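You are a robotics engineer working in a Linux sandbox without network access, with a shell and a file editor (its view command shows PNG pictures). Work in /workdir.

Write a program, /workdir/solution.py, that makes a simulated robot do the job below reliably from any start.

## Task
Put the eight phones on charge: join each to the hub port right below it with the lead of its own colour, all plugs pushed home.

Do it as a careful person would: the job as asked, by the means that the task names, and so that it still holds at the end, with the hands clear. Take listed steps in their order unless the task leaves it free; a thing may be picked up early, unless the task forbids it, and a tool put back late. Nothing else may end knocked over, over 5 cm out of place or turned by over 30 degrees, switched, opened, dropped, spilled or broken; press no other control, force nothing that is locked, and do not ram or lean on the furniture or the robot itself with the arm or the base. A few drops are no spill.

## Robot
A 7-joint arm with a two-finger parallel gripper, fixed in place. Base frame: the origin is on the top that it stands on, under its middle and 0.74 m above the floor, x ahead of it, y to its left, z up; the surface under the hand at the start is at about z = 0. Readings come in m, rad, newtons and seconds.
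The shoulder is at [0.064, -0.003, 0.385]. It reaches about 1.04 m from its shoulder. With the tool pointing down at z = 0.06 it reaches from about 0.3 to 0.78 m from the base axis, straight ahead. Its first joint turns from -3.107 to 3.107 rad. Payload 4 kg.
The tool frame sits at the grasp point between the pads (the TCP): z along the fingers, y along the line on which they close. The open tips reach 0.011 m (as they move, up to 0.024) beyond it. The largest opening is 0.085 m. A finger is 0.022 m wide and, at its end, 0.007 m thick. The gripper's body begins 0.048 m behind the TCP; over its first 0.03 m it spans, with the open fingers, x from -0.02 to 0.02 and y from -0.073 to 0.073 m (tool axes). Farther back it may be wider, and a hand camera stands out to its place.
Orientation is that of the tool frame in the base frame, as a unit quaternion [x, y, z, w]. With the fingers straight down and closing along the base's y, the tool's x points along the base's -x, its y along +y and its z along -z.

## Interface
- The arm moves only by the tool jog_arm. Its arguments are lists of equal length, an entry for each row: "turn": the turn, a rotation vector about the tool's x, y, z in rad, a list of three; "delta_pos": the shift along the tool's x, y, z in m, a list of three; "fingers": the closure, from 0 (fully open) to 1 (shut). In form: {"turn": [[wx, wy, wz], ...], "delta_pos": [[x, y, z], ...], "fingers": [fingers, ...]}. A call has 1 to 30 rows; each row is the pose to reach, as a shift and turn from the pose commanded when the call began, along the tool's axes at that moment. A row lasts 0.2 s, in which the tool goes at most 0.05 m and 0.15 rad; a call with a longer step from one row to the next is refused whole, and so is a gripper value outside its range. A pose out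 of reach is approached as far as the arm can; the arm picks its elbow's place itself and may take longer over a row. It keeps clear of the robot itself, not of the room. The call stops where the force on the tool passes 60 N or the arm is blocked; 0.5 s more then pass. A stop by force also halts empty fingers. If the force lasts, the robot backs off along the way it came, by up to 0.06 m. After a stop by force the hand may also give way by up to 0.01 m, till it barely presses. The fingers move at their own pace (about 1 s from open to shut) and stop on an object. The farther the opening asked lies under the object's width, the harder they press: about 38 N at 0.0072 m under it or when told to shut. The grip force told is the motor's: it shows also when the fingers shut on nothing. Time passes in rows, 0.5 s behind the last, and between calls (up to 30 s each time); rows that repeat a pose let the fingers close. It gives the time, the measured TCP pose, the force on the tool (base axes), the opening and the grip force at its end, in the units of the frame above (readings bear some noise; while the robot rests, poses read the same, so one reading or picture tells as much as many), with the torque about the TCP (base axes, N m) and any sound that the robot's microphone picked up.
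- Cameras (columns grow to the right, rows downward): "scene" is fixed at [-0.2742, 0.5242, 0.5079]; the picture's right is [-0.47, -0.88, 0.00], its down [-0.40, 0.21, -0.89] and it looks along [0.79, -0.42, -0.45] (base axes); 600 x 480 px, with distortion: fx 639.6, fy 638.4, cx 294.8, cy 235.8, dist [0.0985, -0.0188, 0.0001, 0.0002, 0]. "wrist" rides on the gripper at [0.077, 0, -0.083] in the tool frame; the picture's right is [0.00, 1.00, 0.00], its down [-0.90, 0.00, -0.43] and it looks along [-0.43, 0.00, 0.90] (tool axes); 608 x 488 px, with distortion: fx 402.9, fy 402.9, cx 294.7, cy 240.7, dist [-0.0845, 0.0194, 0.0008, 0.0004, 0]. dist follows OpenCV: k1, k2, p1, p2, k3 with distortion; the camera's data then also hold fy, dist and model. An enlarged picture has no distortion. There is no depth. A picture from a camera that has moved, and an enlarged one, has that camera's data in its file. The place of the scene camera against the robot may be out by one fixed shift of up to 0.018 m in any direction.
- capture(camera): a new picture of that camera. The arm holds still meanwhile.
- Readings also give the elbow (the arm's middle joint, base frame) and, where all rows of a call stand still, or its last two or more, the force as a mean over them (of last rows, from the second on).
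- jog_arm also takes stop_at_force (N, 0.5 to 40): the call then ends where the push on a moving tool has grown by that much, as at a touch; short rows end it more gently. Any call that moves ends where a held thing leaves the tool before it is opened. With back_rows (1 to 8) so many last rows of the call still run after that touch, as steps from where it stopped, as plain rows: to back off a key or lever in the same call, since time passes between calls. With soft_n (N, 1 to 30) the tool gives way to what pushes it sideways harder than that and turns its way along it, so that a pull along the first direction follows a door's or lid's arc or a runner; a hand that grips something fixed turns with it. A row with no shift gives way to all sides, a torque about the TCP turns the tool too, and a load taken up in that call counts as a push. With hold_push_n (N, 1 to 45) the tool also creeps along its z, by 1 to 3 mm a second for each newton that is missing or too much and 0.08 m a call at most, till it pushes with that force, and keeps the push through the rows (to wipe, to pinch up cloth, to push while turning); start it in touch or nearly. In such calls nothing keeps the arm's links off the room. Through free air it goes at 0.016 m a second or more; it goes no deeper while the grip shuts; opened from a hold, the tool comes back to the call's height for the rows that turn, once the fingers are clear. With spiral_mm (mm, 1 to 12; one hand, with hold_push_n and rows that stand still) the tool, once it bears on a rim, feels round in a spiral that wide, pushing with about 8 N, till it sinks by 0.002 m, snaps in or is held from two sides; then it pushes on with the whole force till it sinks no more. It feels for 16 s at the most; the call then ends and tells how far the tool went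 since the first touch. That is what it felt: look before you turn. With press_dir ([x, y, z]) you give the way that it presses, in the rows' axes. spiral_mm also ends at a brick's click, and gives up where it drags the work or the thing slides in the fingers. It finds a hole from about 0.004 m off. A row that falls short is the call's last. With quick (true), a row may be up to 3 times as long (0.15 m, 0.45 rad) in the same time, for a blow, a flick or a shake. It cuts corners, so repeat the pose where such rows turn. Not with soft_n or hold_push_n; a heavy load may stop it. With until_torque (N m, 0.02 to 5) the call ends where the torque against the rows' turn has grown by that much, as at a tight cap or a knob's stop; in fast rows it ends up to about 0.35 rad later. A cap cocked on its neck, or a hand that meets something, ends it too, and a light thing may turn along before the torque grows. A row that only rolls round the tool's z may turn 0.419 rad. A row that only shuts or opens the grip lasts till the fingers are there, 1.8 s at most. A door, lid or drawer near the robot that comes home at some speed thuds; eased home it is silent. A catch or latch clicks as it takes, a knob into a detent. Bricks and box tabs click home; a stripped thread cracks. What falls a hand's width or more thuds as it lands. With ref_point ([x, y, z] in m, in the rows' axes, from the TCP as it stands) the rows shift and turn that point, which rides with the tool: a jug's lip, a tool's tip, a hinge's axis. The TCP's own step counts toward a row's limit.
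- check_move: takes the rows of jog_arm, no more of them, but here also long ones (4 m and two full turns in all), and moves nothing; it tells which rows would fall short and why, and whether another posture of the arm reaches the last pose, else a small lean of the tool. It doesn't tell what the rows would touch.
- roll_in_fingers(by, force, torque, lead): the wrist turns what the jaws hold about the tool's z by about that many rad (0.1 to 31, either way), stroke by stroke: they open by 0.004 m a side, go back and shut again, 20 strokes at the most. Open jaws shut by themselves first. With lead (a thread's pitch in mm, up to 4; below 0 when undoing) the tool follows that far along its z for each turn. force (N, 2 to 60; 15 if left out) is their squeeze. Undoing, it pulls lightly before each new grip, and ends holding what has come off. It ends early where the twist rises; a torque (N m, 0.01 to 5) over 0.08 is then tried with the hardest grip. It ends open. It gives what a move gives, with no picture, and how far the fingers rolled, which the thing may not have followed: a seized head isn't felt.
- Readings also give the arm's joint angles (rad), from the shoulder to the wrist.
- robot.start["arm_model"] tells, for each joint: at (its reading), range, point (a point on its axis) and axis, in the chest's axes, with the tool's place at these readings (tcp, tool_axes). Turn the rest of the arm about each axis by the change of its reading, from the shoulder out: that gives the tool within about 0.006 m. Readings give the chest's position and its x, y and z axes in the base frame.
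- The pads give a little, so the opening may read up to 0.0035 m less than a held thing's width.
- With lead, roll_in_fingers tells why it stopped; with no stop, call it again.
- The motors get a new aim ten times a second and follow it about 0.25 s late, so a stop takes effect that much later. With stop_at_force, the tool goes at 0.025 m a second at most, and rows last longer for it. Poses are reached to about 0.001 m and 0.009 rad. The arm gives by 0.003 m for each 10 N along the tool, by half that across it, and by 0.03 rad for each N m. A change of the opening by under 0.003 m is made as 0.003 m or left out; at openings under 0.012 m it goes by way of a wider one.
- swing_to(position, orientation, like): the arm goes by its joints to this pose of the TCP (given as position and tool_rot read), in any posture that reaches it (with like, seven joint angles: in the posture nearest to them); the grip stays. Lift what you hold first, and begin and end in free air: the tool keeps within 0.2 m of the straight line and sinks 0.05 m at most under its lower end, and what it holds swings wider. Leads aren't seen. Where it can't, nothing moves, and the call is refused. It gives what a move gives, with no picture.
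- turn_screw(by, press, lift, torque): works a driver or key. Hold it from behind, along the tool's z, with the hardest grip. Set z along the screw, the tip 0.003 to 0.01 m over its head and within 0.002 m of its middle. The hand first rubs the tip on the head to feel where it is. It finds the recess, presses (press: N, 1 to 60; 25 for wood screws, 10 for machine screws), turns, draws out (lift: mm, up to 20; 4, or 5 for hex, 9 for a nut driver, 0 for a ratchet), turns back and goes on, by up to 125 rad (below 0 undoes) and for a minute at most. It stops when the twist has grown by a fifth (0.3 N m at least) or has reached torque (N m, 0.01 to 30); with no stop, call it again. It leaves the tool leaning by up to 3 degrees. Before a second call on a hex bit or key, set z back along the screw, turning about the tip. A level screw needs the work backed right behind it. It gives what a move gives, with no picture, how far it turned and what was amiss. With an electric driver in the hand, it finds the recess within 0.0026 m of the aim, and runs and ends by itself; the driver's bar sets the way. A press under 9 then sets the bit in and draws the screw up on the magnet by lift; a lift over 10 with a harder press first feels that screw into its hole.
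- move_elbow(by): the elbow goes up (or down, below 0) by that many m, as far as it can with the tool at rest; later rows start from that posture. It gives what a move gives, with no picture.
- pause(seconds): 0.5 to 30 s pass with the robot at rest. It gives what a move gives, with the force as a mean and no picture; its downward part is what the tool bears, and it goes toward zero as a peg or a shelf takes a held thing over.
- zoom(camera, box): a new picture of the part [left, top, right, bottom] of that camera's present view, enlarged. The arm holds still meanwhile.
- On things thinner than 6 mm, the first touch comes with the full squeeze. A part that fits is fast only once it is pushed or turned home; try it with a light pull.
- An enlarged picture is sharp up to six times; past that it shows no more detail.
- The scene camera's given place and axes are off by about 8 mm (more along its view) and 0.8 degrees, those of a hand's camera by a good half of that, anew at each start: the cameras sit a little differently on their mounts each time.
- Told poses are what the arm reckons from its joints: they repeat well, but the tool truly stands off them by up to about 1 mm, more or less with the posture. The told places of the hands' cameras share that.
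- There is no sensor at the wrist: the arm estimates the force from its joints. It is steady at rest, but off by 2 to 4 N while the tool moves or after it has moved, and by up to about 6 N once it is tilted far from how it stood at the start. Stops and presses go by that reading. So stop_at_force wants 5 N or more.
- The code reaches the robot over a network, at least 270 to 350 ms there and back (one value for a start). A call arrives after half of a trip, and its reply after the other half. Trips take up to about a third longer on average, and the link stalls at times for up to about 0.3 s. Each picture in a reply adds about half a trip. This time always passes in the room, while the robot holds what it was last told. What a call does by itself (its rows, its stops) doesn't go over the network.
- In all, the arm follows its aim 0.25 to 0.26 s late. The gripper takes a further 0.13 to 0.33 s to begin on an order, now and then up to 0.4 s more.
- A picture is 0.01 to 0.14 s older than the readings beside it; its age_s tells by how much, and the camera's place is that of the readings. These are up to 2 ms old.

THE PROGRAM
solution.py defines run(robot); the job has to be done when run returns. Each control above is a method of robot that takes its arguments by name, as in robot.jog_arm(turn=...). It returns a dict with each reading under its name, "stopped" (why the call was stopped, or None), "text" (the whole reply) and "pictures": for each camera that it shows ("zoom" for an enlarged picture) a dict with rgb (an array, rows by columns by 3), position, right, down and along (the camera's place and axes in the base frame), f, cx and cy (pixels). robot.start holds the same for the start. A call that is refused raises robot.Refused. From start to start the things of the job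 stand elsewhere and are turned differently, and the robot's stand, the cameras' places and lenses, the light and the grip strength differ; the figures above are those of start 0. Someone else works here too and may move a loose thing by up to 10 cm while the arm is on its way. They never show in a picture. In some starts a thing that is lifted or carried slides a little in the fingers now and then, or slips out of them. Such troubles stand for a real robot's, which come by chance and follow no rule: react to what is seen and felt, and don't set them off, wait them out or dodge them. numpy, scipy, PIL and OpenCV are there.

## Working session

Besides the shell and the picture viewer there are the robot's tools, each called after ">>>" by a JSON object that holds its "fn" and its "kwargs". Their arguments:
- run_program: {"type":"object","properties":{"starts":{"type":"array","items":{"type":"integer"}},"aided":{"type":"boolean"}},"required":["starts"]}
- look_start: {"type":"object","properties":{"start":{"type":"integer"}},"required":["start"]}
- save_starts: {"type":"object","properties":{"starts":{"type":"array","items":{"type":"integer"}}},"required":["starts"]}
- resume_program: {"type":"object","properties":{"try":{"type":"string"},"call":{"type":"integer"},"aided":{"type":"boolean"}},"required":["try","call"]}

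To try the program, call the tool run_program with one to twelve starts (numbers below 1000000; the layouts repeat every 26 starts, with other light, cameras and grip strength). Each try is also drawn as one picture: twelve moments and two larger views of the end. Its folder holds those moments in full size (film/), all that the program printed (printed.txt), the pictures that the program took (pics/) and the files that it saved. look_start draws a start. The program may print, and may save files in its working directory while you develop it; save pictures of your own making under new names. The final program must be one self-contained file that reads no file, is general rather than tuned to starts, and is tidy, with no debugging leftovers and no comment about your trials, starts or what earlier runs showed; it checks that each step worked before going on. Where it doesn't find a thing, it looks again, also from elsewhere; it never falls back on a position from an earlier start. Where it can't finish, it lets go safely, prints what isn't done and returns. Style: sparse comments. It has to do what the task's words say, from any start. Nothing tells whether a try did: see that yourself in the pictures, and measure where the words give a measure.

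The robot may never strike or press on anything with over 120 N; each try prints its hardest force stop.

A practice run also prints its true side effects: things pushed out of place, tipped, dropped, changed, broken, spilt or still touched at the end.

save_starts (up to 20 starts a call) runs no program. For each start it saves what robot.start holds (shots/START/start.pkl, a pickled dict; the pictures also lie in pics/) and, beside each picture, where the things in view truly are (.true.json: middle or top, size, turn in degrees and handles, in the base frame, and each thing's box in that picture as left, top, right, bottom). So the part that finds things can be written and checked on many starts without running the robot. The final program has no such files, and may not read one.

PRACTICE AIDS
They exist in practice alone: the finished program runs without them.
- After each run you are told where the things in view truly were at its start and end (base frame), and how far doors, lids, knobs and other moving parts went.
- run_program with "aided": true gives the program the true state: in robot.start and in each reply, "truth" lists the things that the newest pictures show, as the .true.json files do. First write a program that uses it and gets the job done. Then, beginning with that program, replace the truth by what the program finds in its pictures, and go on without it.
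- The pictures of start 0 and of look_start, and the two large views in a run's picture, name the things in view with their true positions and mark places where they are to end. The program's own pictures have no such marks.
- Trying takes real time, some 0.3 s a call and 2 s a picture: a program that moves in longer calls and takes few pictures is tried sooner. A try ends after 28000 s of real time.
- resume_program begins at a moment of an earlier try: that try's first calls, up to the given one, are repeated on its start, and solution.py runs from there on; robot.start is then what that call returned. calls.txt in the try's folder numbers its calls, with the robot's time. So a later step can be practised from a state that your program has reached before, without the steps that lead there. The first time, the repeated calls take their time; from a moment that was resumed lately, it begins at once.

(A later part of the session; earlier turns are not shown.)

View /workdir/v/m_wrist0.jpg

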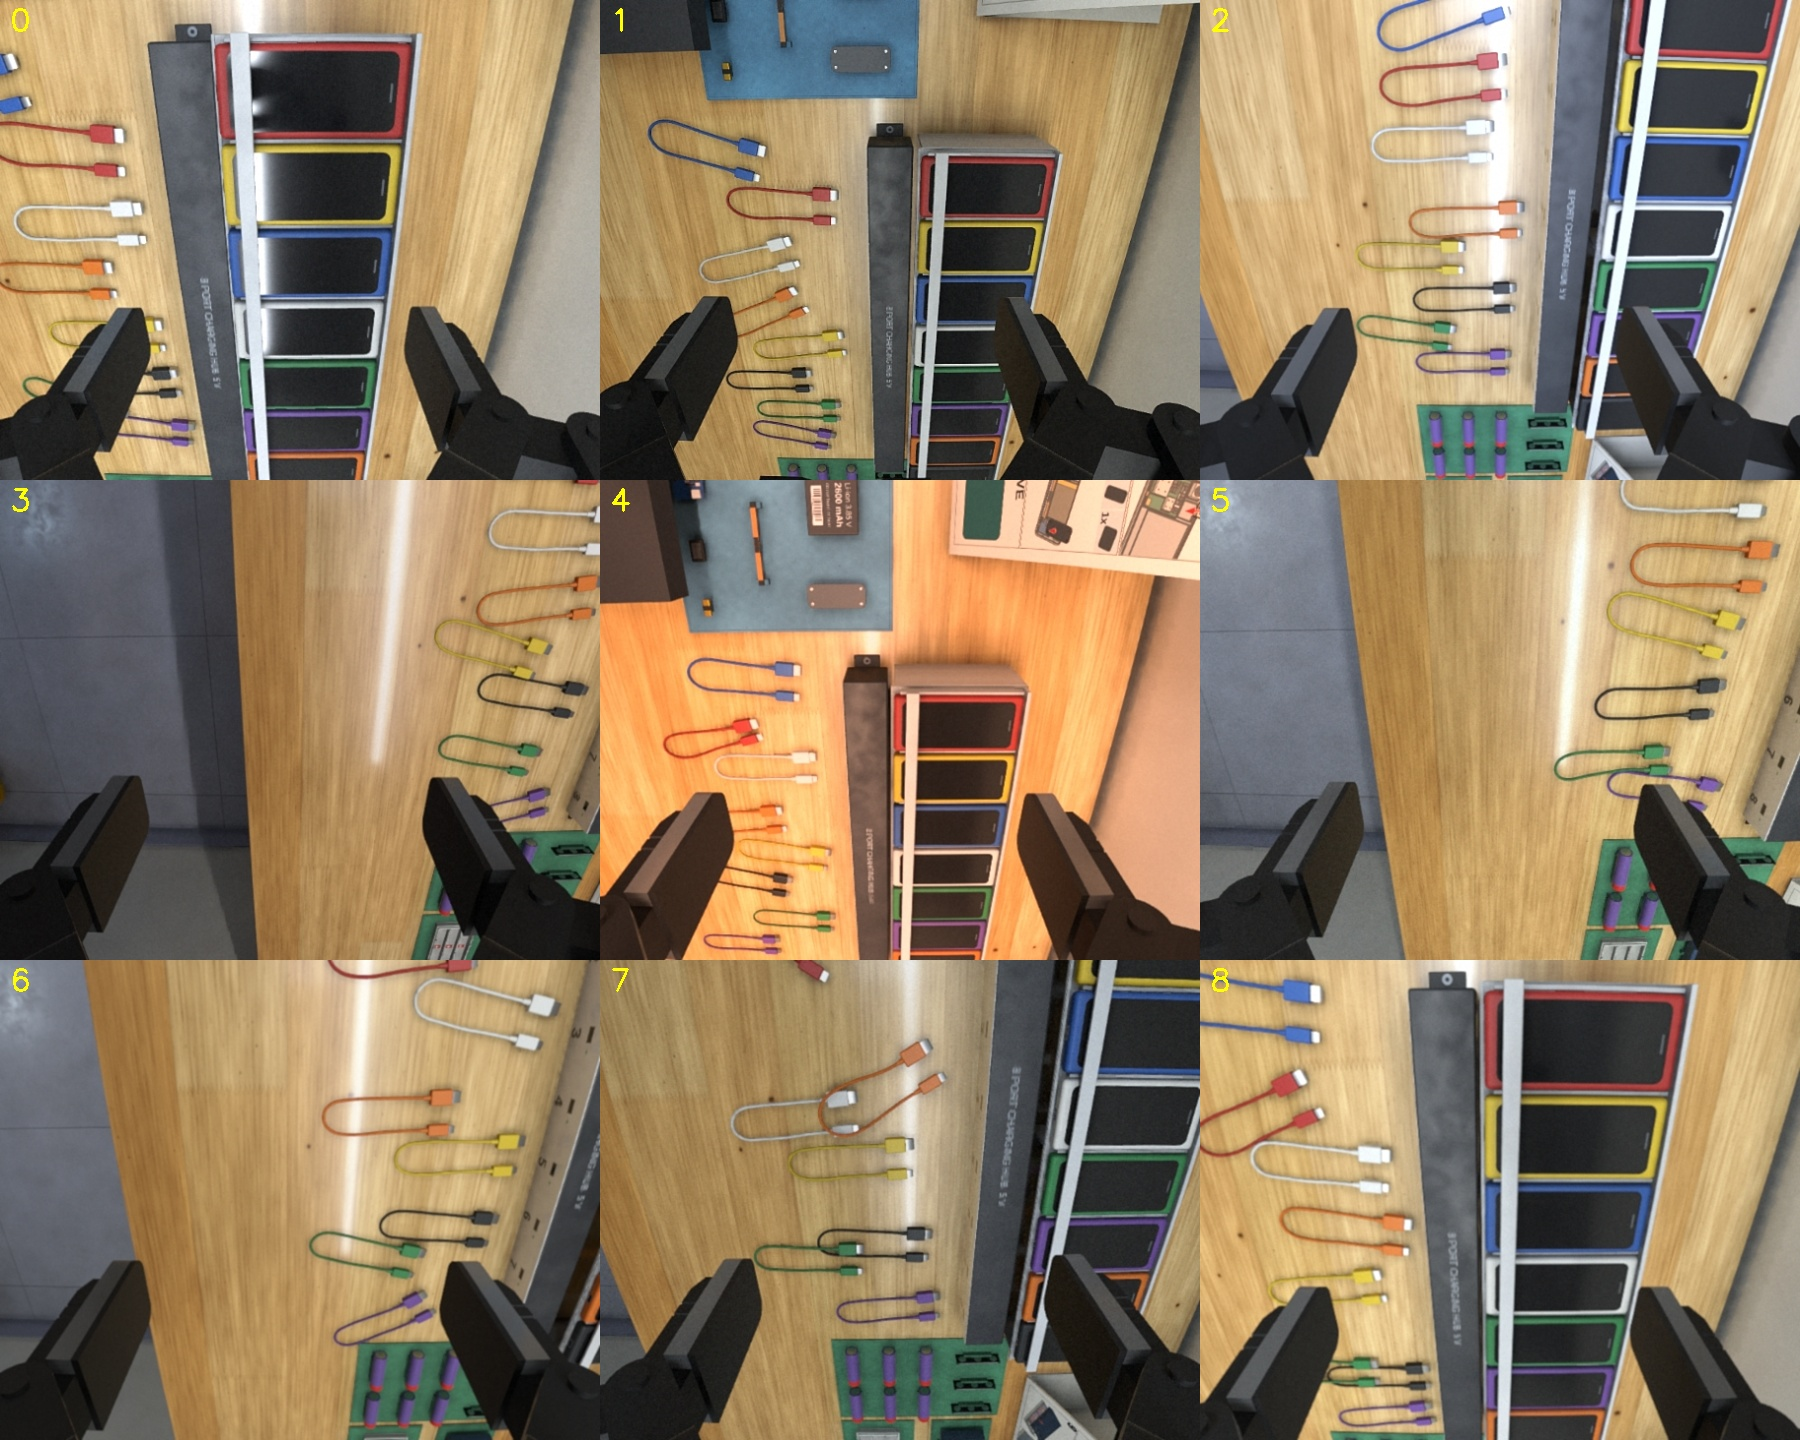

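View /workdir/v/m_wrist1.jpg

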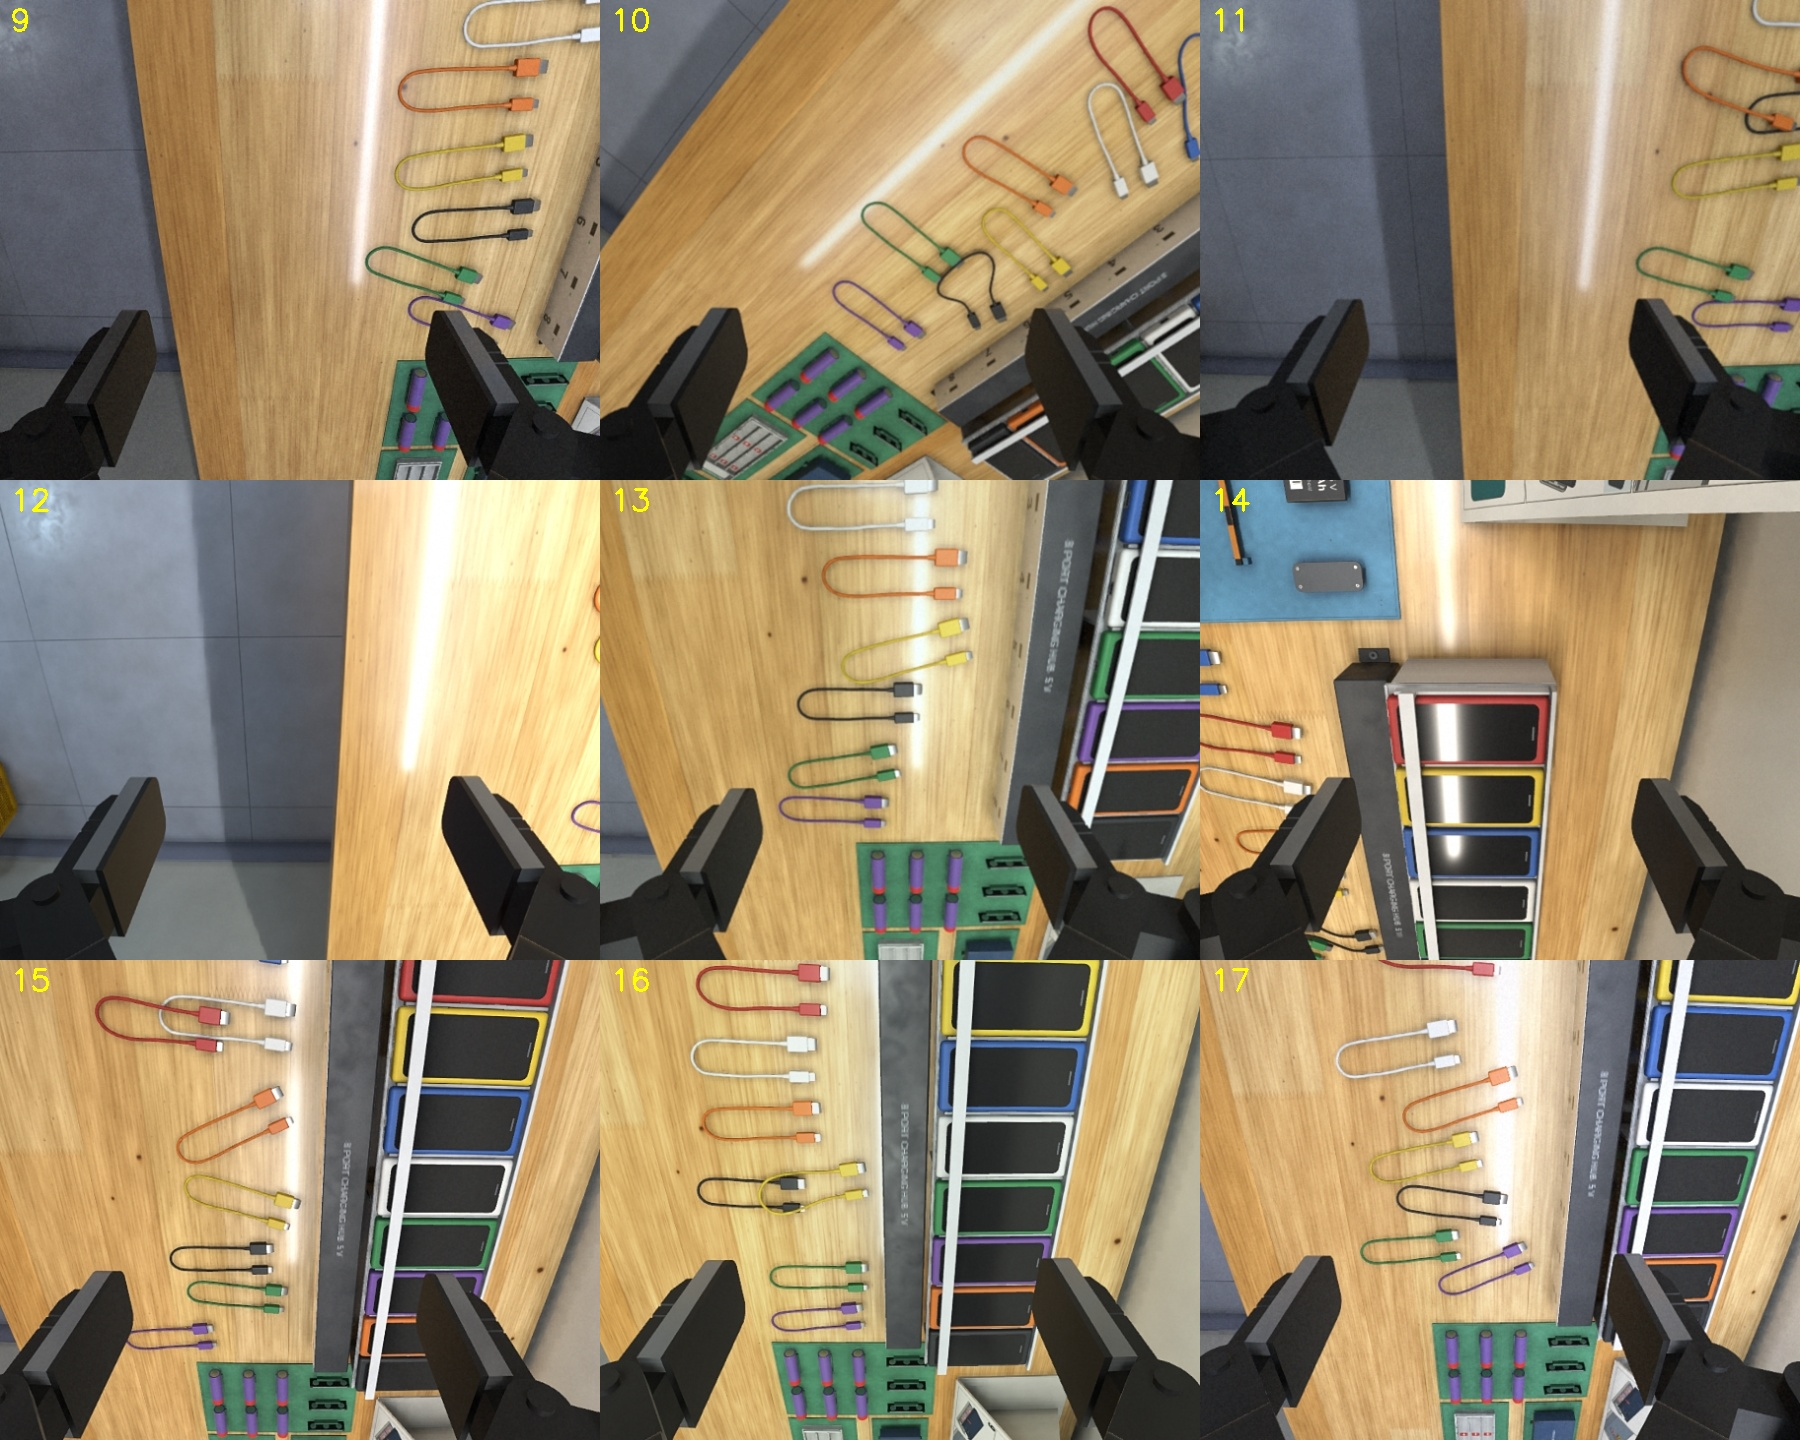

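View /workdir/v/m_wrist2.jpg

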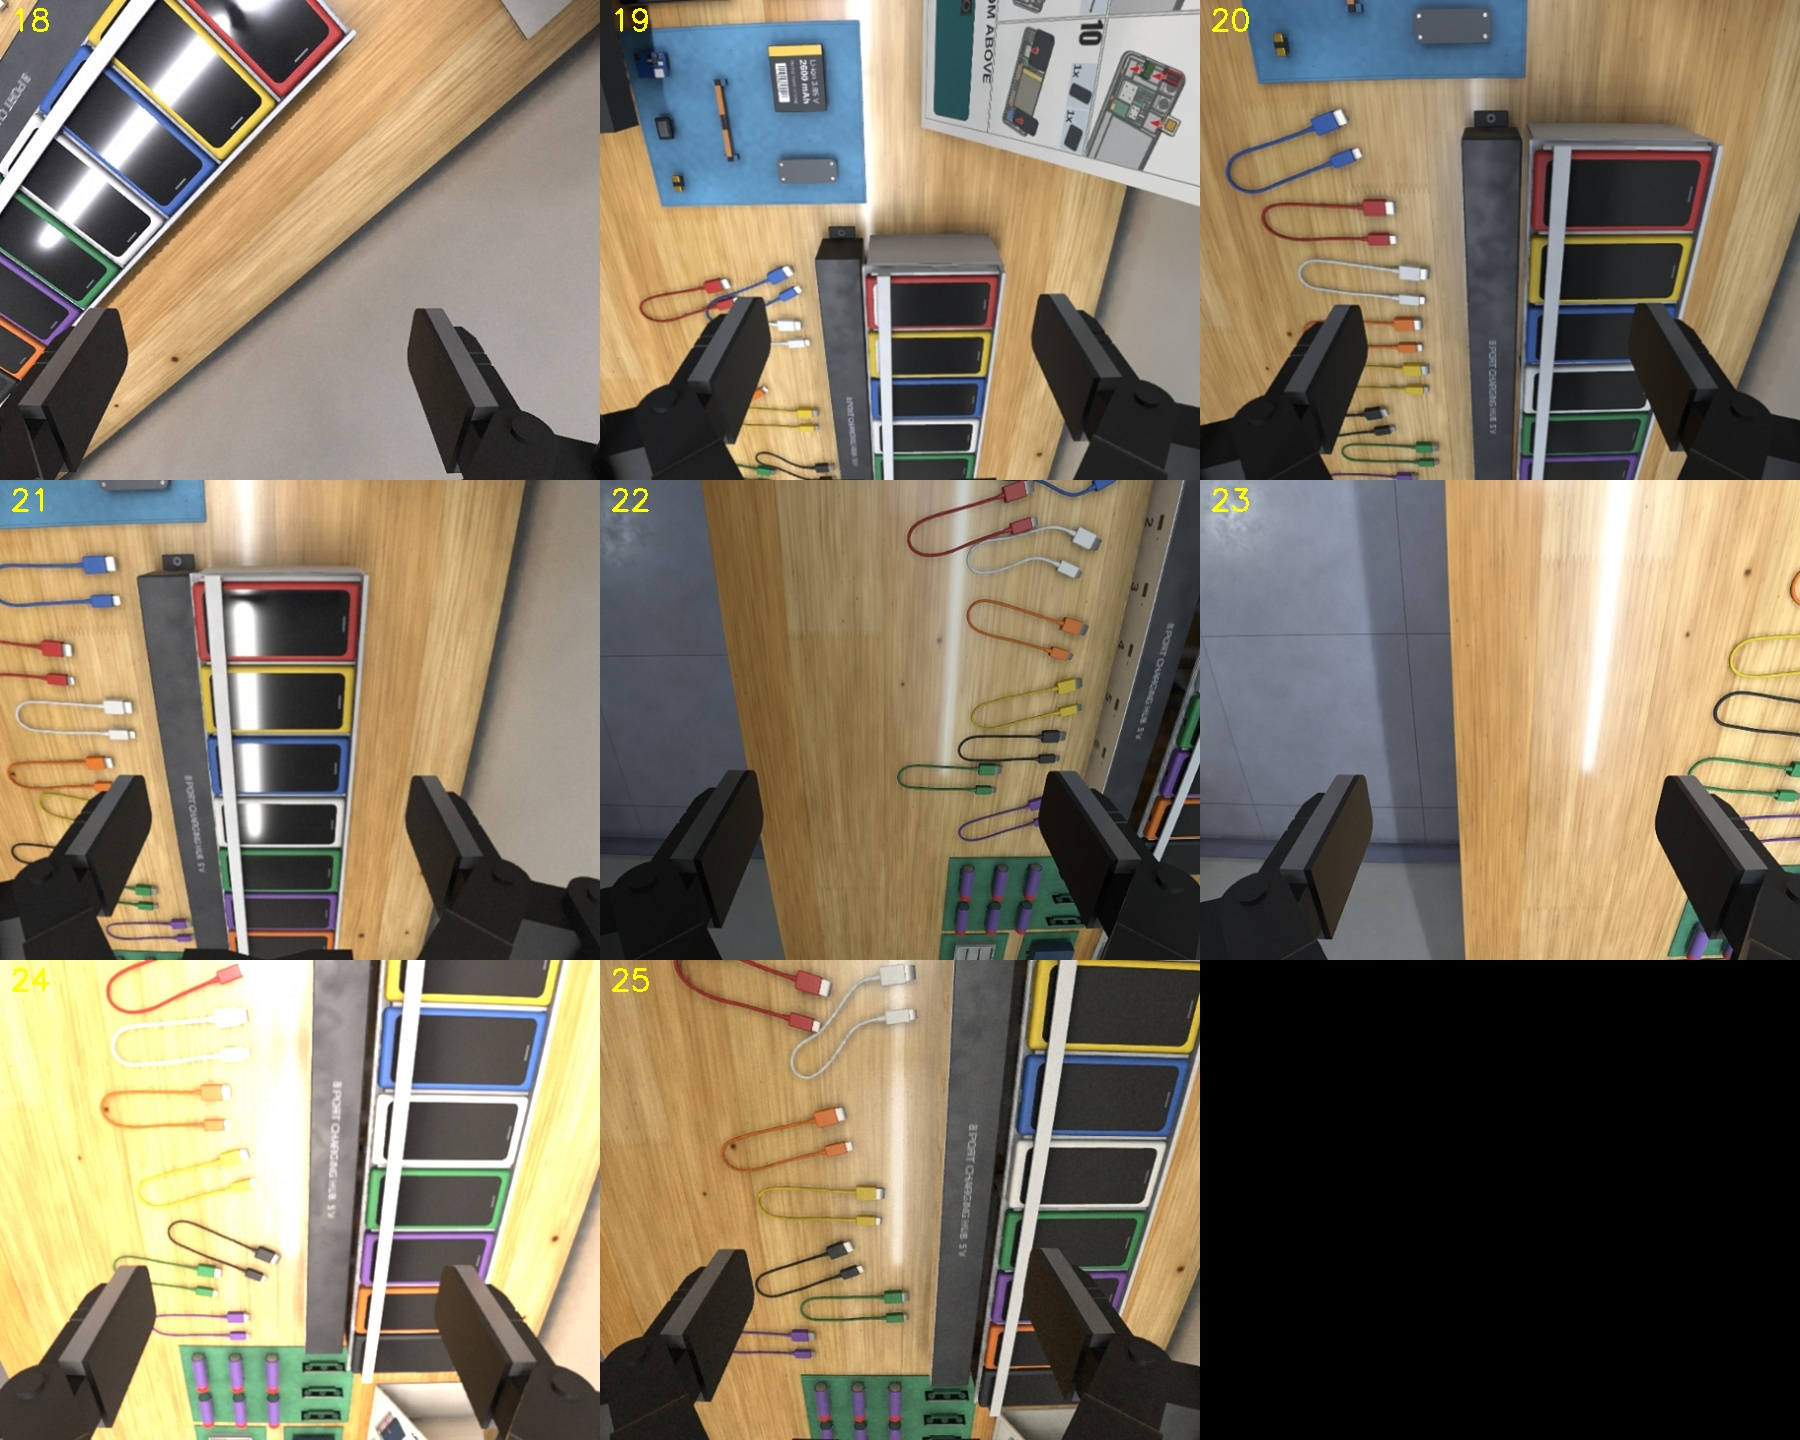

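View /workdir/v/m_scene0.jpg

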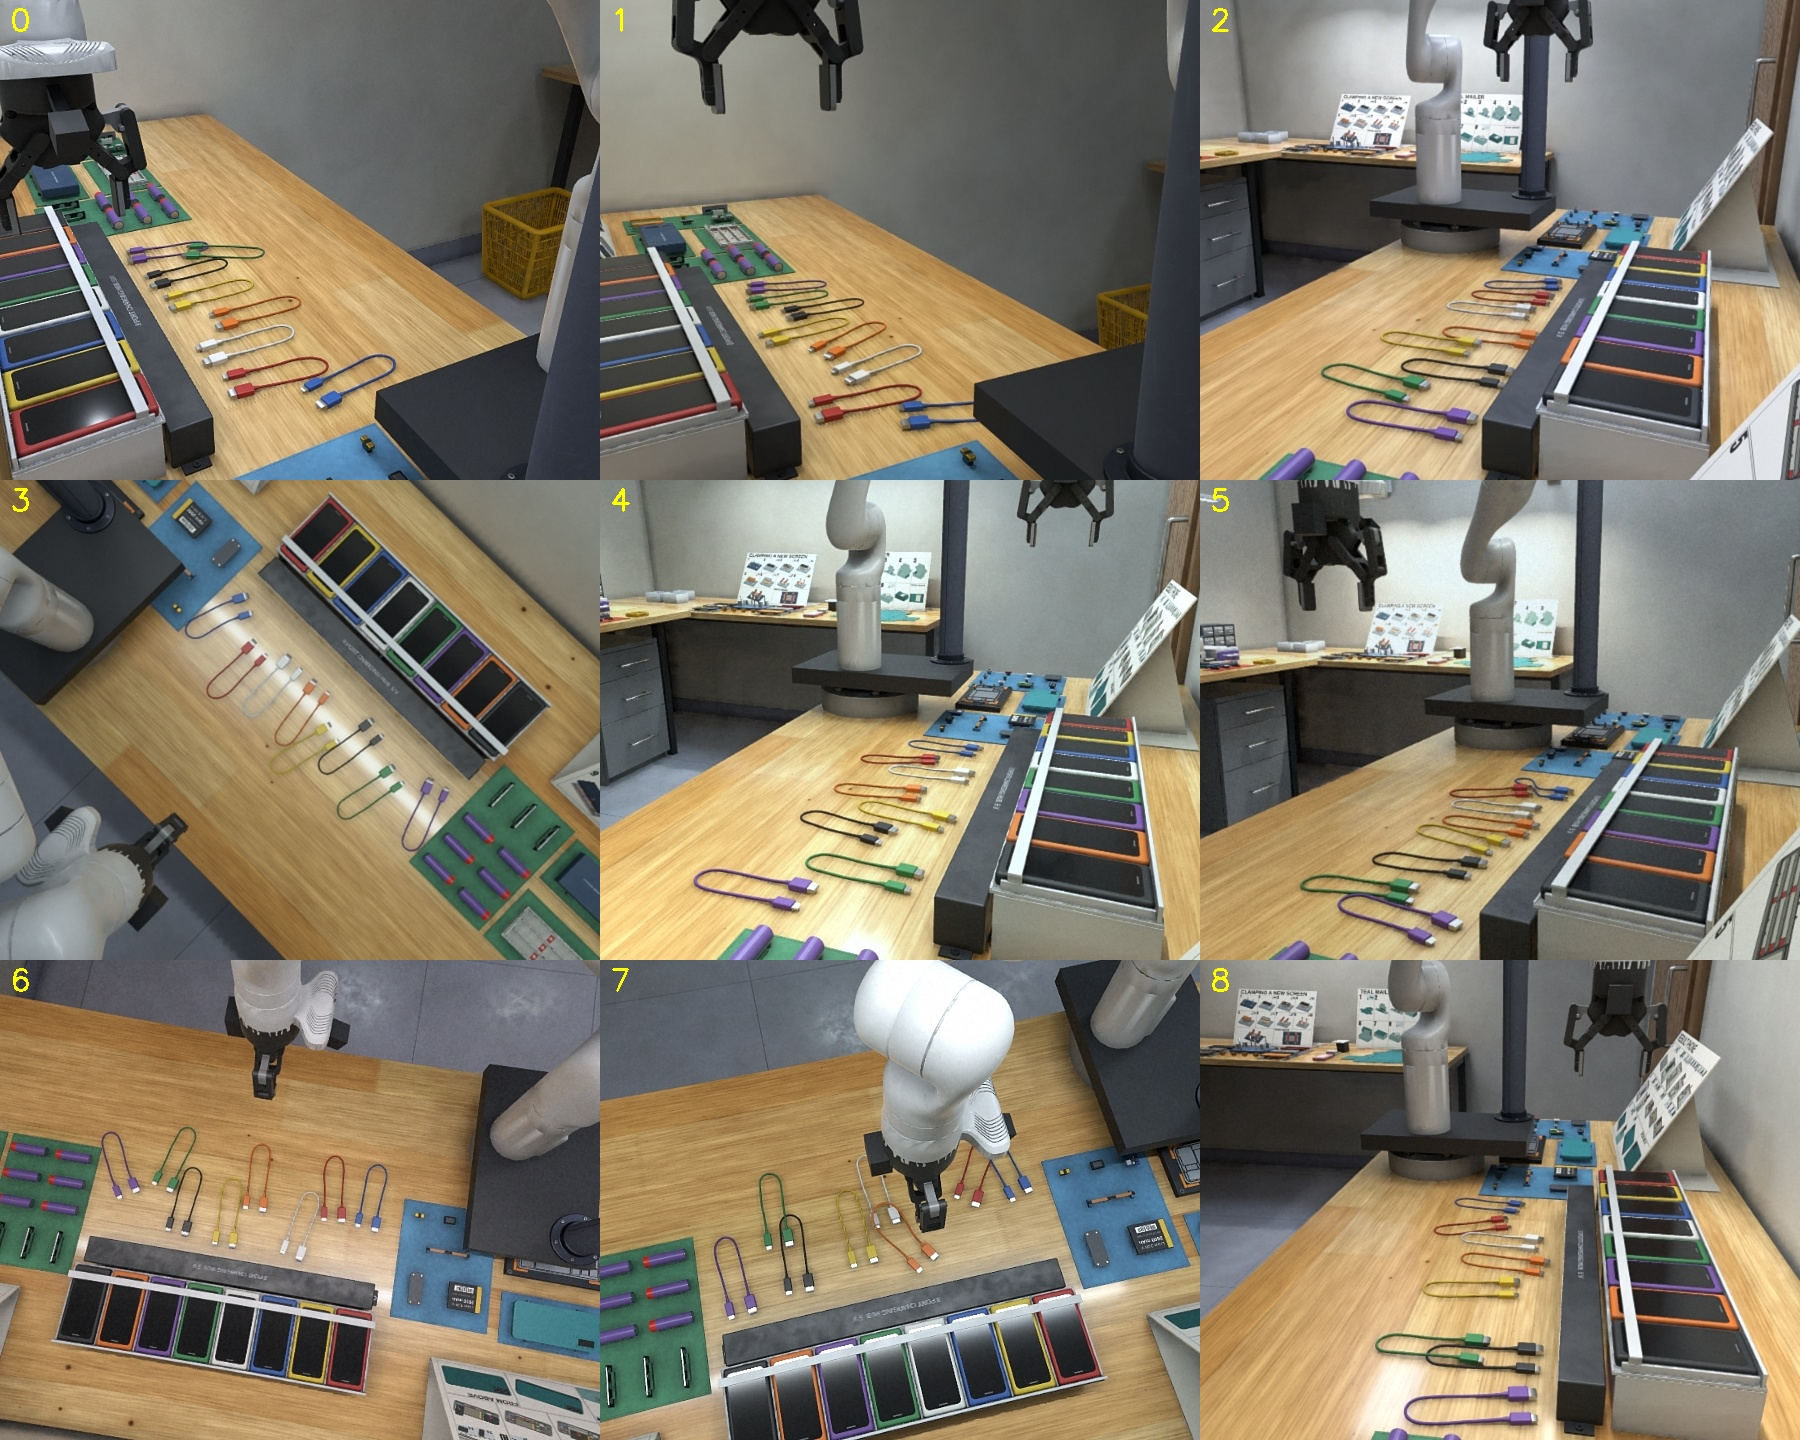

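View /workdir/v/m_scene1.jpg

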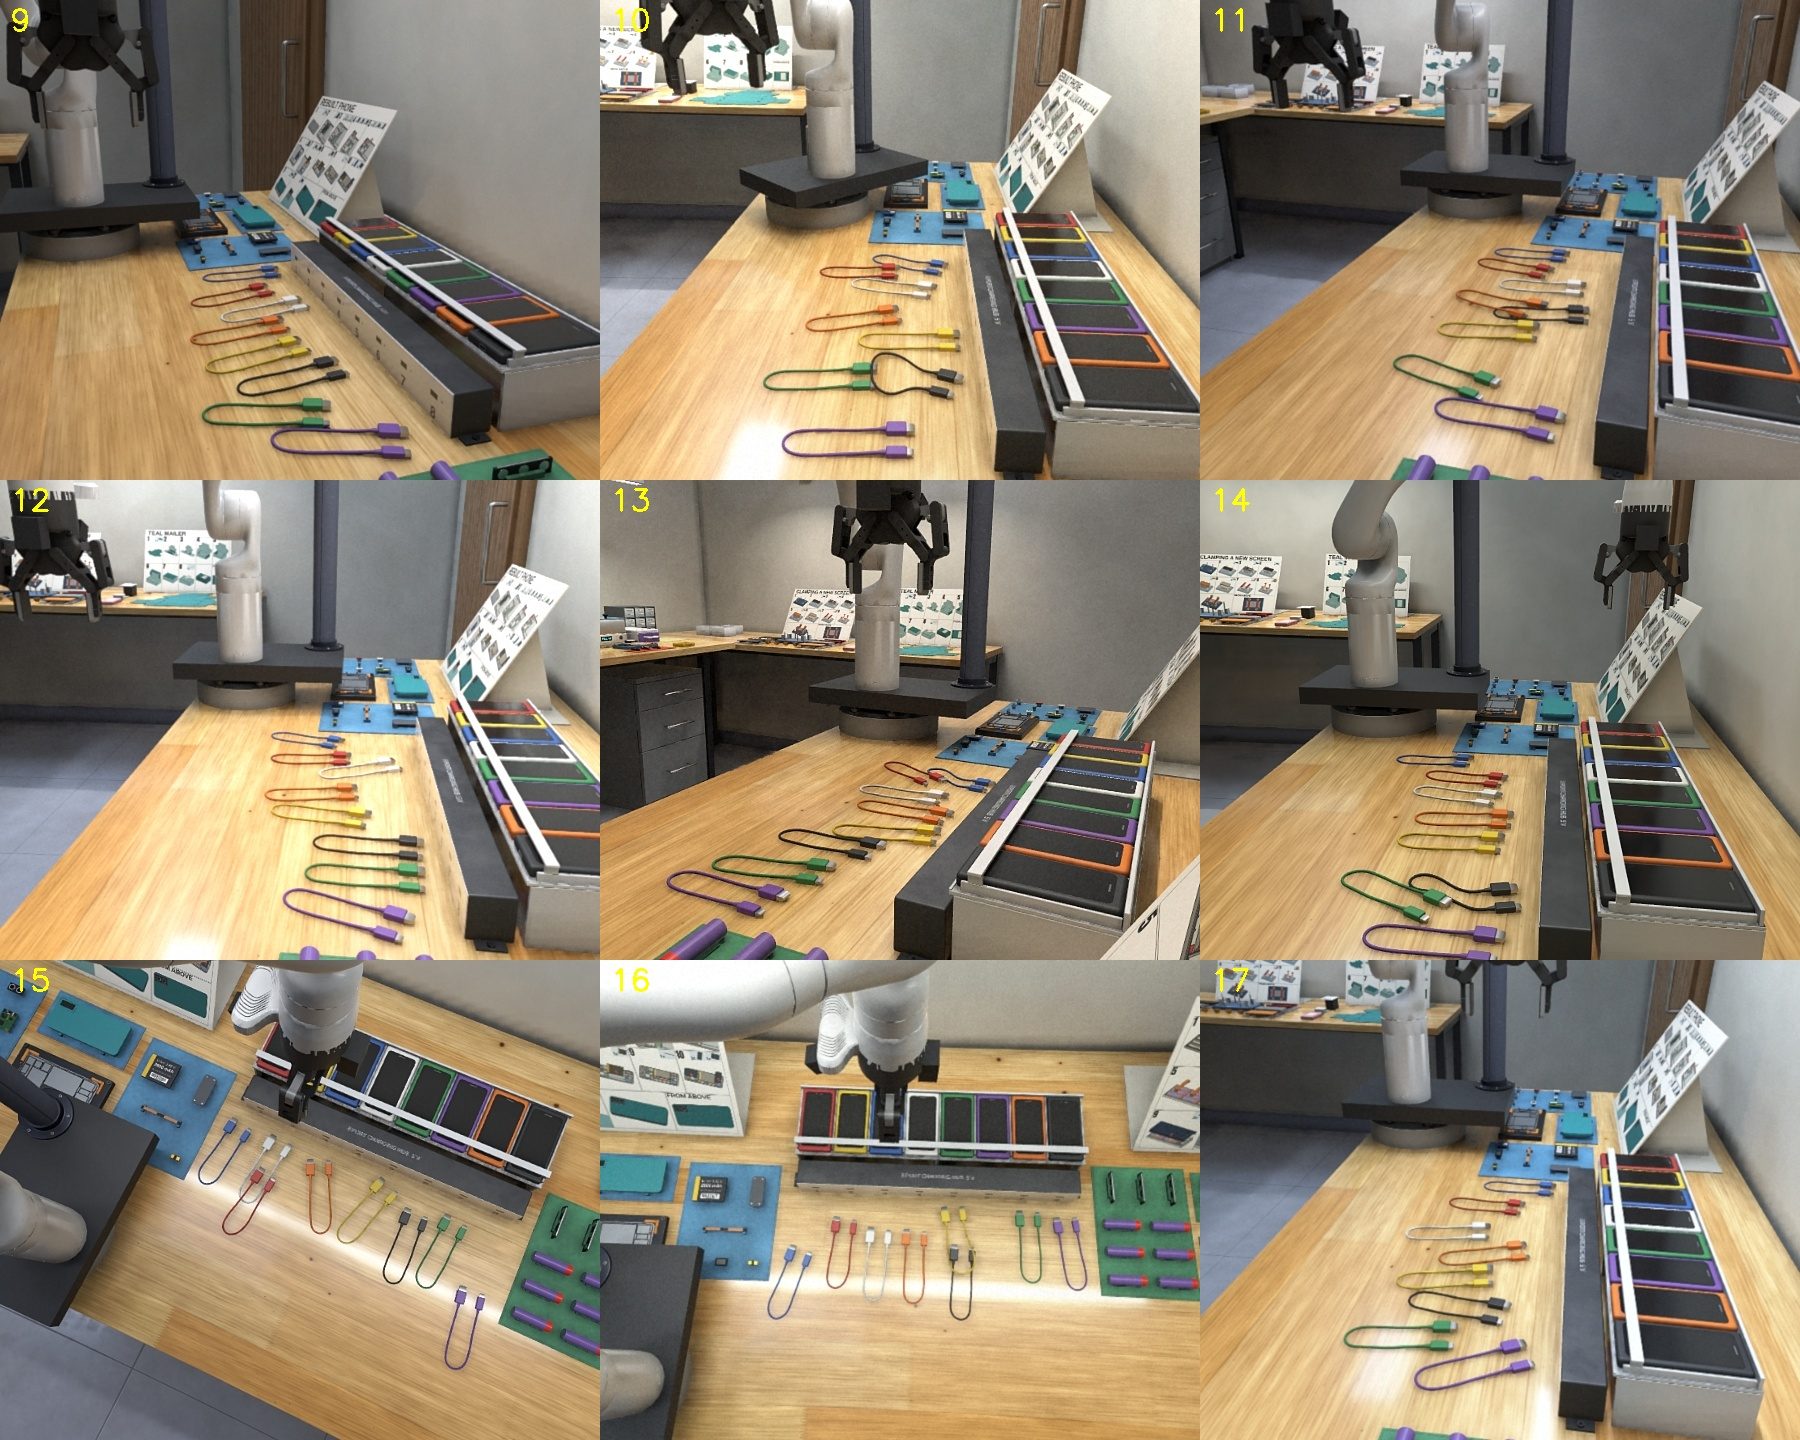

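```bash
cd /workdir; python3 -c "
import json
names=set()
for i in range(26):
    d={}
    for c in ['scene','wrist']:
        for t in json.load(open(f'shots/{i}/pics/000_{c}.true.json'))['things']:
            d[t['name']]=t; names.add(t['name'])
    print(i,' '.join('%s(%.2f,%.2f,%.0f,%d)'%(n.split()[1][:3],t['centre'][0],t['centre'][1],t['centre'][2]*1000,t['yaw']) for n,t in d.items() if n.startswith('wide')))
print(names)
"
```

```text
0 red(0.29,0.29,4,-6) yel(0.50,0.29,4,0) blu(0.23,0.20,4,9) whi(0.36,0.29,4,0) gre(0.64,0.23,4,-28)
1 red(0.28,0.30,4,-3) yel(0.49,0.29,4,8) blu(0.22,0.22,4,-17) whi(0.35,0.23,4,15) gre(0.64,0.28,4,0)
2 red(0.29,0.29,4,6) yel(0.50,0.24,4,-1) blu(0.21,0.28,4,18) whi(0.35,0.28,4,3) gre(0.62,0.23,4,-9)
3 red(0.29,0.20,4,-1) yel(0.50,0.19,4,-15) blu(0.21,0.25,4,-27) whi(0.35,0.22,4,1) gre(0.64,0.21,4,-11)
4 red(0.29,0.22,4,12) yel(0.49,0.30,4,-9) blu(0.21,0.28,4,-5) whi(0.33,0.29,4,1) gre(0.64,0.29,4,-3)
5 red(0.33,0.17,4,25) yel(0.54,0.21,4,-13) blu(0.32,0.23,4,5) whi(0.41,0.21,4,1) gre(0.70,0.17,4,2)
6 red(0.34,0.18,4,7) yel(0.54,0.26,4,3) blu(0.27,0.18,4,-3) whi(0.41,0.26,4,-10) gre(0.68,0.17,4,-13)
7 red(0.35,0.21,4,-31) yel(0.55,0.27,4,3) blu(0.26,0.21,4,9) whi(0.49,0.21,4,5) gre(0.68,0.21,5,0)
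8 red(0.29,0.18,4,22) yel(0.49,0.22,4,7) blu(0.21,0.20,4,-9) whi(0.35,0.25,4,-6) gre(0.63,0.20,4,1)
9 red(0.34,0.27,4,10) yel(0.55,0.26,4,10) blu(0.26,0.31,4,-4) whi(0.41,0.30,4,8) gre(0.70,0.24,4,-19)
10 red(0.32,-0.08,4,-43) yel(0.54,-0.16,4,-43) blu(0.37,-0.01,4,-59) whi(0.41,-0.08,4,-58) gre(0.52,-0.30,4,-40)
11 red(0.34,0.22,4,-11) yel(0.55,0.24,4,9) blu(0.26,0.24,4,2) whi(0.39,0.28,4,4) gre(0.69,0.22,4,-16)
12 red(0.34,0.22,4,2) yel(0.55,0.25,4,-10) blu(0.27,0.21,4,-18) whi(0.36,0.29,4,23) gre(0.68,0.31,4,-2)
13 red(0.29,0.22,4,-29) yel(0.49,0.29,4,15) blu(0.28,0.30,4,-1) whi(0.36,0.25,4,1) gre(0.64,0.21,4,11)
14 red(0.29,0.27,4,-9) yel(0.49,0.28,4,0) blu(0.21,0.20,4,-1) whi(0.36,0.27,4,-12) gre(0.64,0.24,4,-27)
15 red(0.29,0.24,5,-9) yel(0.50,0.31,4,-17) blu(0.20,0.30,4,-7) whi(0.28,0.30,4,-7) gre(0.64,0.30,4,-5)
16 red(0.34,0.28,4,-4) yel(0.55,0.31,4,8) blu(0.26,0.23,4,-16) whi(0.41,0.27,4,-3) gre(0.69,0.31,4,1)
17 red(0.33,0.26,4,-4) yel(0.54,0.23,4,12) blu(0.25,0.31,4,-2) whi(0.42,0.21,4,9) gre(0.68,0.20,4,7)
18 red(0.31,-0.01,4,-45) yel(0.49,-0.14,4,-33) blu(0.23,-0.00,4,-66) whi(0.38,-0.00,4,-41) gre(0.53,-0.28,4,-39)
19 red(0.33,0.22,4,14) yel(0.54,0.30,4,-2) blu(0.31,0.30,4,27) whi(0.38,0.30,4,-2) gre(0.69,0.22,4,-11)
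20 red(0.34,0.27,4,-1) yel(0.54,0.28,4,-1) blu(0.26,0.23,4,18) whi(0.41,0.29,4,-7) gre(0.69,0.28,4,1)
21 red(0.29,0.24,4,-6) yel(0.49,0.28,4,-12) blu(0.21,0.30,4,1) whi(0.35,0.29,4,-2) gre(0.64,0.28,4,-5)
22 red(0.34,0.21,4,19) yel(0.55,0.30,4,15) blu(0.30,0.28,4,31) whi(0.38,0.29,4,-21) gre(0.67,0.21,4,-1)
23 red(0.33,0.22,4,7) yel(0.54,0.26,4,5) blu(0.29,0.30,4,9) whi(0.40,0.29,4,-28) gre(0.69,0.25,4,-6)
24 red(0.29,0.27,4,19) yel(0.50,0.27,4,15) blu(0.21,0.24,4,9) whi(0.36,0.28,4,5) gre(0.65,0.23,4,-10)
25 red(0.34,0.23,4,-18) yel(0.55,0.28,4,-2) blu(0.26,0.25,4,17) whi(0.34,0.31,4,7) gre(0.69,0.31,4,4)
{'wide yellow plug', 'wide red plug', 'red charging lead', 'small white plug', 'green charging lead', 'wide green plug', 'yellow charging lead', 'small blue plug', 'wide white plug', 'small green plug', 'purple charging lead', 'small red plug', 'white charging lead', 'small yellow plug', 'blue charging lead', 'wide blue plug'}
```

```bash
cd /workdir
cat > xlib.py <<'E'
import numpy as np, cv2, pickle, time
from scipy.spatial.transform import Rotation as Rot
def Rz(a): return Rot.from_rotvec([0,0,a]).as_matrix()
def tool_R(yaw=0., tilt=0., flip=False):
    # yaw 0: plug direction +Y. camera behind (-Y) unless flip
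    z=np.array([0,np.sin(tilt),-np.cos(tilt)]); x=np.array([0,-np.cos(tilt),-np.sin(tilt)])
    if flip: x=-x
    return Rz(yaw)@np.column_stack([x,np.cross(z,x),z])
class Arm:
    def __init__(s,robot):
        s.r=robot; s.last=robot.start; s.f=0.; s.n=0
    def take(s,o):
        if 'position' in o: s.last=o
        return o
    @property
    def p(s): return np.array(s.last['position'])
    @property
    def R(s): return Rot.from_quat(s.last['tool_rot']).as_matrix()
    def move(s,p,R=None,f=None,step=0.04,astep=0.12,hold=0,**kw):
        if f is not None: s.f=f
        R0=s.R; R=R0 if R is None else R
        d=R0.T@(np.array(p)-s.p); w=Rot.from_matrix(R0.T@R).as_rotvec()
        n=int(max(1,np.ceil(np.linalg.norm(d)/step),np.ceil(np.linalg.norm(w)/astep)))
        if n+hold>30:
            k=(30-hold)/n
            s.move(s.p+R0@d*k*.95,R0@Rot.from_rotvec(w*k*.95).as_matrix(),step=step,astep=astep,**kw)
            if s.last['stopped']: return s.last
            return s.move(p,R,step=step,astep=astep,hold=hold,**kw)
        t=np.minimum(np.arange(1,n+1+hold)/n,1)[:,None]
        return s.take(s.r.jog_arm(turn=(t*w).tolist(),delta_pos=(t*d).tolist(),fingers=[s.f]*len(t),**kw))
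    def swing(s,p,R,like=None):
        kw={} if like is None else dict(like=list(like))
        return s.take(s.r.swing_to(position=list(map(float,p)),orientation=Rot.from_matrix(R).as_quat().tolist(),**kw))
    def cap(s,name,cam='wrist'):
        o=s.r.capture(camera=cam); pic=o['pictures'][cam]; s.save(name,pic); return pic
    def zoom(s,name,box,cam='wrist'):
        o=s.r.zoom(camera=cam,box=[int(b) for b in box]); pic=o['pictures']['zoom']; s.save(name,pic); return pic
    def save(s,name,pic):
        pic=dict(pic); pic['tp']=s.p; pic['tR']=s.R
        pickle.dump(pic,open(name+'.pkl','wb'))
    def say(s,tag):
        o=s.last
        print(tag,'t',o['clock'],'p',o['position'],'q',o['tool_rot'],'F',o['force'],'w',o['gripper_width'],o['gripper_force'],'J',o['joint angles'],o['stopped'])
E
cat > e1.py <<'E'
def run(robot):
    a=Arm(robot)
    t=time.time()
    o=a.swing([0.35,0.25,0.25],tool_R(),like=[0.7,0.6,0,1.5,0,1.0,-2.3]); print(o['text']); print(o.keys())
    o=robot.capture(camera='wrist'); print(o['text'], o.keys())
    a.cap('a')
    o=a.move([0.35,0.30,0.12]); print(o['text'],o.keys(),o.get('pictures',{}).keys()); a.cap('b')
    o=robot.zoom(camera='wrist',box=[200,100,400,260]); print(o['text'],{k:v for k,v in o['pictures']['zoom'].items() if k!='rgb'},o['pictures']['zoom']['rgb'].shape)
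    a.move([0.35,0.27,0.10],tool_R(0,0.4)); a.say('c'); a.cap('c')
    a.zoom('c1',[200,100,400,260]); a.zoom('c2',[200,0,400,160]); a.zoom('c3',[200,200,400,360])
    a.move([0.55,0.27,0.12],tool_R(0,0.4)); a.say('d'); a.cap('d')
    a.move([0.70,0.27,0.12],tool_R(0,0.4)); a.say('e'); a.cap('e')
    a.move([0.65,0.27,0.2],tool_R(0,0.)); a.say('f'); a.cap('f')
    a.move([0.45,0.15,0.3],tool_R(0,0.)); a.say('g'); a.cap('g')
    a.cap('s','scene')
    print(time.time()-t)
E
cat xlib.py e1.py > solution.py
```

```text
(no output)
```

>>> {"fn": "run_program", "kwargs": {"starts": [0]}}

```text
start 0: the program ran to its end; ended at 32 s after 20 calls; force stops 0; side effects: none; picture: runs/004_start0/film.png
truly, at the start (base frame, m): red charging lead middle [0.296, 0.216, 0.002]; wide red plug middle [0.287, 0.287, 0.004], turned -6.0 degrees; small red plug middle [0.321, 0.282, 0.004], turned -6.0 degrees; yellow charging lead middle [0.517, 0.221, 0.002]; wide yellow plug middle [0.5, 0.291, 0.004], turned 0.0 degrees; small yellow plug middle [0.534, 0.29, 0.004], turned 0.0 degrees; blue charging lead middle [0.253, 0.135, 0.002]; wide blue plug middle [0.225, 0.202, 0.004], turned 9.0 degrees; small blue plug middle [0.259, 0.206, 0.004], turned 9.0 degrees; white charging lead middle [0.376, 0.222, 0.002]; wide white plug middle [0.359, 0.292, 0.004], turned 0.0 degrees; small white plug middle [0.393, 0.291, 0.004], turned 0.0 degrees; green charging lead middle [0.621, 0.154, 0.003]; wide green plug middle [0.639, 0.225, 0.004], turned -28.0 degrees; small green plug middle [0.668, 0.207, 0.004], turned -28.0 degrees; purple charging lead middle [0.675, 0.236, 0.002]
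truly, at the end (base frame, m): red charging lead middle [0.296, 0.216, 0.002]; wide red plug middle [0.287, 0.287, 0.004], turned -6.0 degrees; small red plug middle [0.321, 0.282, 0.004], turned -6.0 degrees; yellow charging lead middle [0.517, 0.221, 0.002]; wide yellow plug middle [0.5, 0.291, 0.004], turned 0.0 degrees; small yellow plug middle [0.534, 0.29, 0.004], turned 0.0 degrees; blue charging lead middle [0.253, 0.135, 0.002]; wide blue plug middle [0.225, 0.202, 0.004], turned 9.0 degrees; small blue plug middle [0.259, 0.206, 0.004], turned 9.0 degrees; white charging lead middle [0.376, 0.222, 0.002]; wide white plug middle [0.359, 0.292, 0.004], turned 0.0 degrees; small white plug middle [0.393, 0.291, 0.004], turned 0.0 degrees; green charging lead middle [0.621, 0.154, 0.003]; wide green plug middle [0.639, 0.225, 0.004], turned -28.0 degrees; small green plug middle [0.668, 0.207, 0.004], turned -28.0 degrees; purple charging lead middle [0.675, 0.236, 0.002]
clock: 13.2
position: [0.3496, 0.2501, 0.2497]
tool_rot: [-0.707, 0.708, -0.001, 0.002]
force: [-2.6, 2.0, -0.7]
moment: [-0.2, -0.41, -0.07]
gripper_width: 0.0853
gripper_force: 0.1
joint angles: [0.71, 0.375, 0.002, 1.958, 0.0, 0.805, -2.281]
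elbow: [0.18, 0.096, 0.7758]
chest position: [-0.0001, 0.0, 0.3847]
chest axes: [[1.0, 0.0, 0.0], [0.0, 1.0, 0.0], [0.0, 0.0, 1.0]]
dict_keys(['stopped', 'text', 'clock', 'position', 'tool_rot', 'force', 'moment', 'gripper_width', 'gripper_force', 'joint angles', 'elbow', 'chest position', 'chest axes', 'pictures'])
taken dict_keys(['stopped', 'text', 'taken', 'pictures'])
clock: 16.0
position: [0.3503, 0.3001, 0.1198]
tool_rot: [-0.706, 0.708, -0.001, -0.001]
force: [0.7, -0.1, 1.4]
moment: [0.14, 0.12, 0.05]
gripper_width: 0.0853
gripper_force: 0.1
joint angles: [0.813, 0.698, 0.019, 1.957, -0.024, 0.489, -2.349]
elbow: [0.25, 0.1931, 0.707]
joints allow a turn about the tool's z of: [1.745, -6.283]
chest position: [-0.0001, 0.0, 0.3847]
chest axes: [[1.0, 0.0, 0.0], [0.0, 1.0, 0.0], [0.0, 0.0, 1.0]] dict_keys(['stopped', 'text', 'clock', 'position', 'tool_rot', 'force', 'moment', 'gripper_width', 'gripper_force', 'joint angles', 'elbow', "joints allow a turn about the tool's z of", 'chest position', 'chest axes', 'pictures']) dict_keys([])
2.99 times; it has an f, cx and cy of its own {'position': array([0.3488, 0.2232, 0.2031]), 'right': array([-1.e+00,  7.e-04,  1.e-03]), 'down': array([0.0011, 0.9032, 0.4293]), 'along': array([-5.000e-04,  4.293e-01, -9.032e-01]), 'f': 1205.6, 'cx': 287.7, 'cy': 428.2, 'age_s': 0.026} (486, 608, 3)
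c t 18.8 p [0.3496, 0.2696, 0.1003] q [0.694, -0.692, -0.141, -0.141] F [-1.3, 2.2, 1.6] w 0.0853 0.0 J [0.105, 0.82, -0.508, 2.255, -0.04, -0.044, -1.963] None
d t 23.0 p [0.5496, 0.2698, 0.1197] q [0.694, -0.692, -0.142, -0.141] F [-3.3, 1.3, 0.5] w 0.0853 0.1 J [-0.005, 0.949, -0.501, 1.606, 0.028, 0.534, -1.873] None
e t 25.4 p [0.7007, 0.2703, 0.1202] q [-0.692, 0.695, 0.139, 0.14] F [-1.7, 1.9, 2.0] w 0.0853 0.1 J [0.056, 1.197, -0.475, 0.923, 0.065, 0.969, -1.827] None
f t 27.7 p [0.6495, 0.2692, 0.2007] q [0.707, -0.707, -0.001, -0.002] F [-0.5, 0.2, -1.1] w 0.0853 0.1 J [0.332, 1.004, -0.244, 0.923, 0.215, 1.23, -2.107] None
g t 30.5 p [0.4501, 0.1497, 0.2997] q [-0.706, 0.708, -0.002, 0.002] F [-1.9, 2.2, -0.3] w 0.0853 0.0 J [0.112, 0.393, -0.347, 1.759, 0.159, 1.011, -2.091] None
12.869457721710205
```

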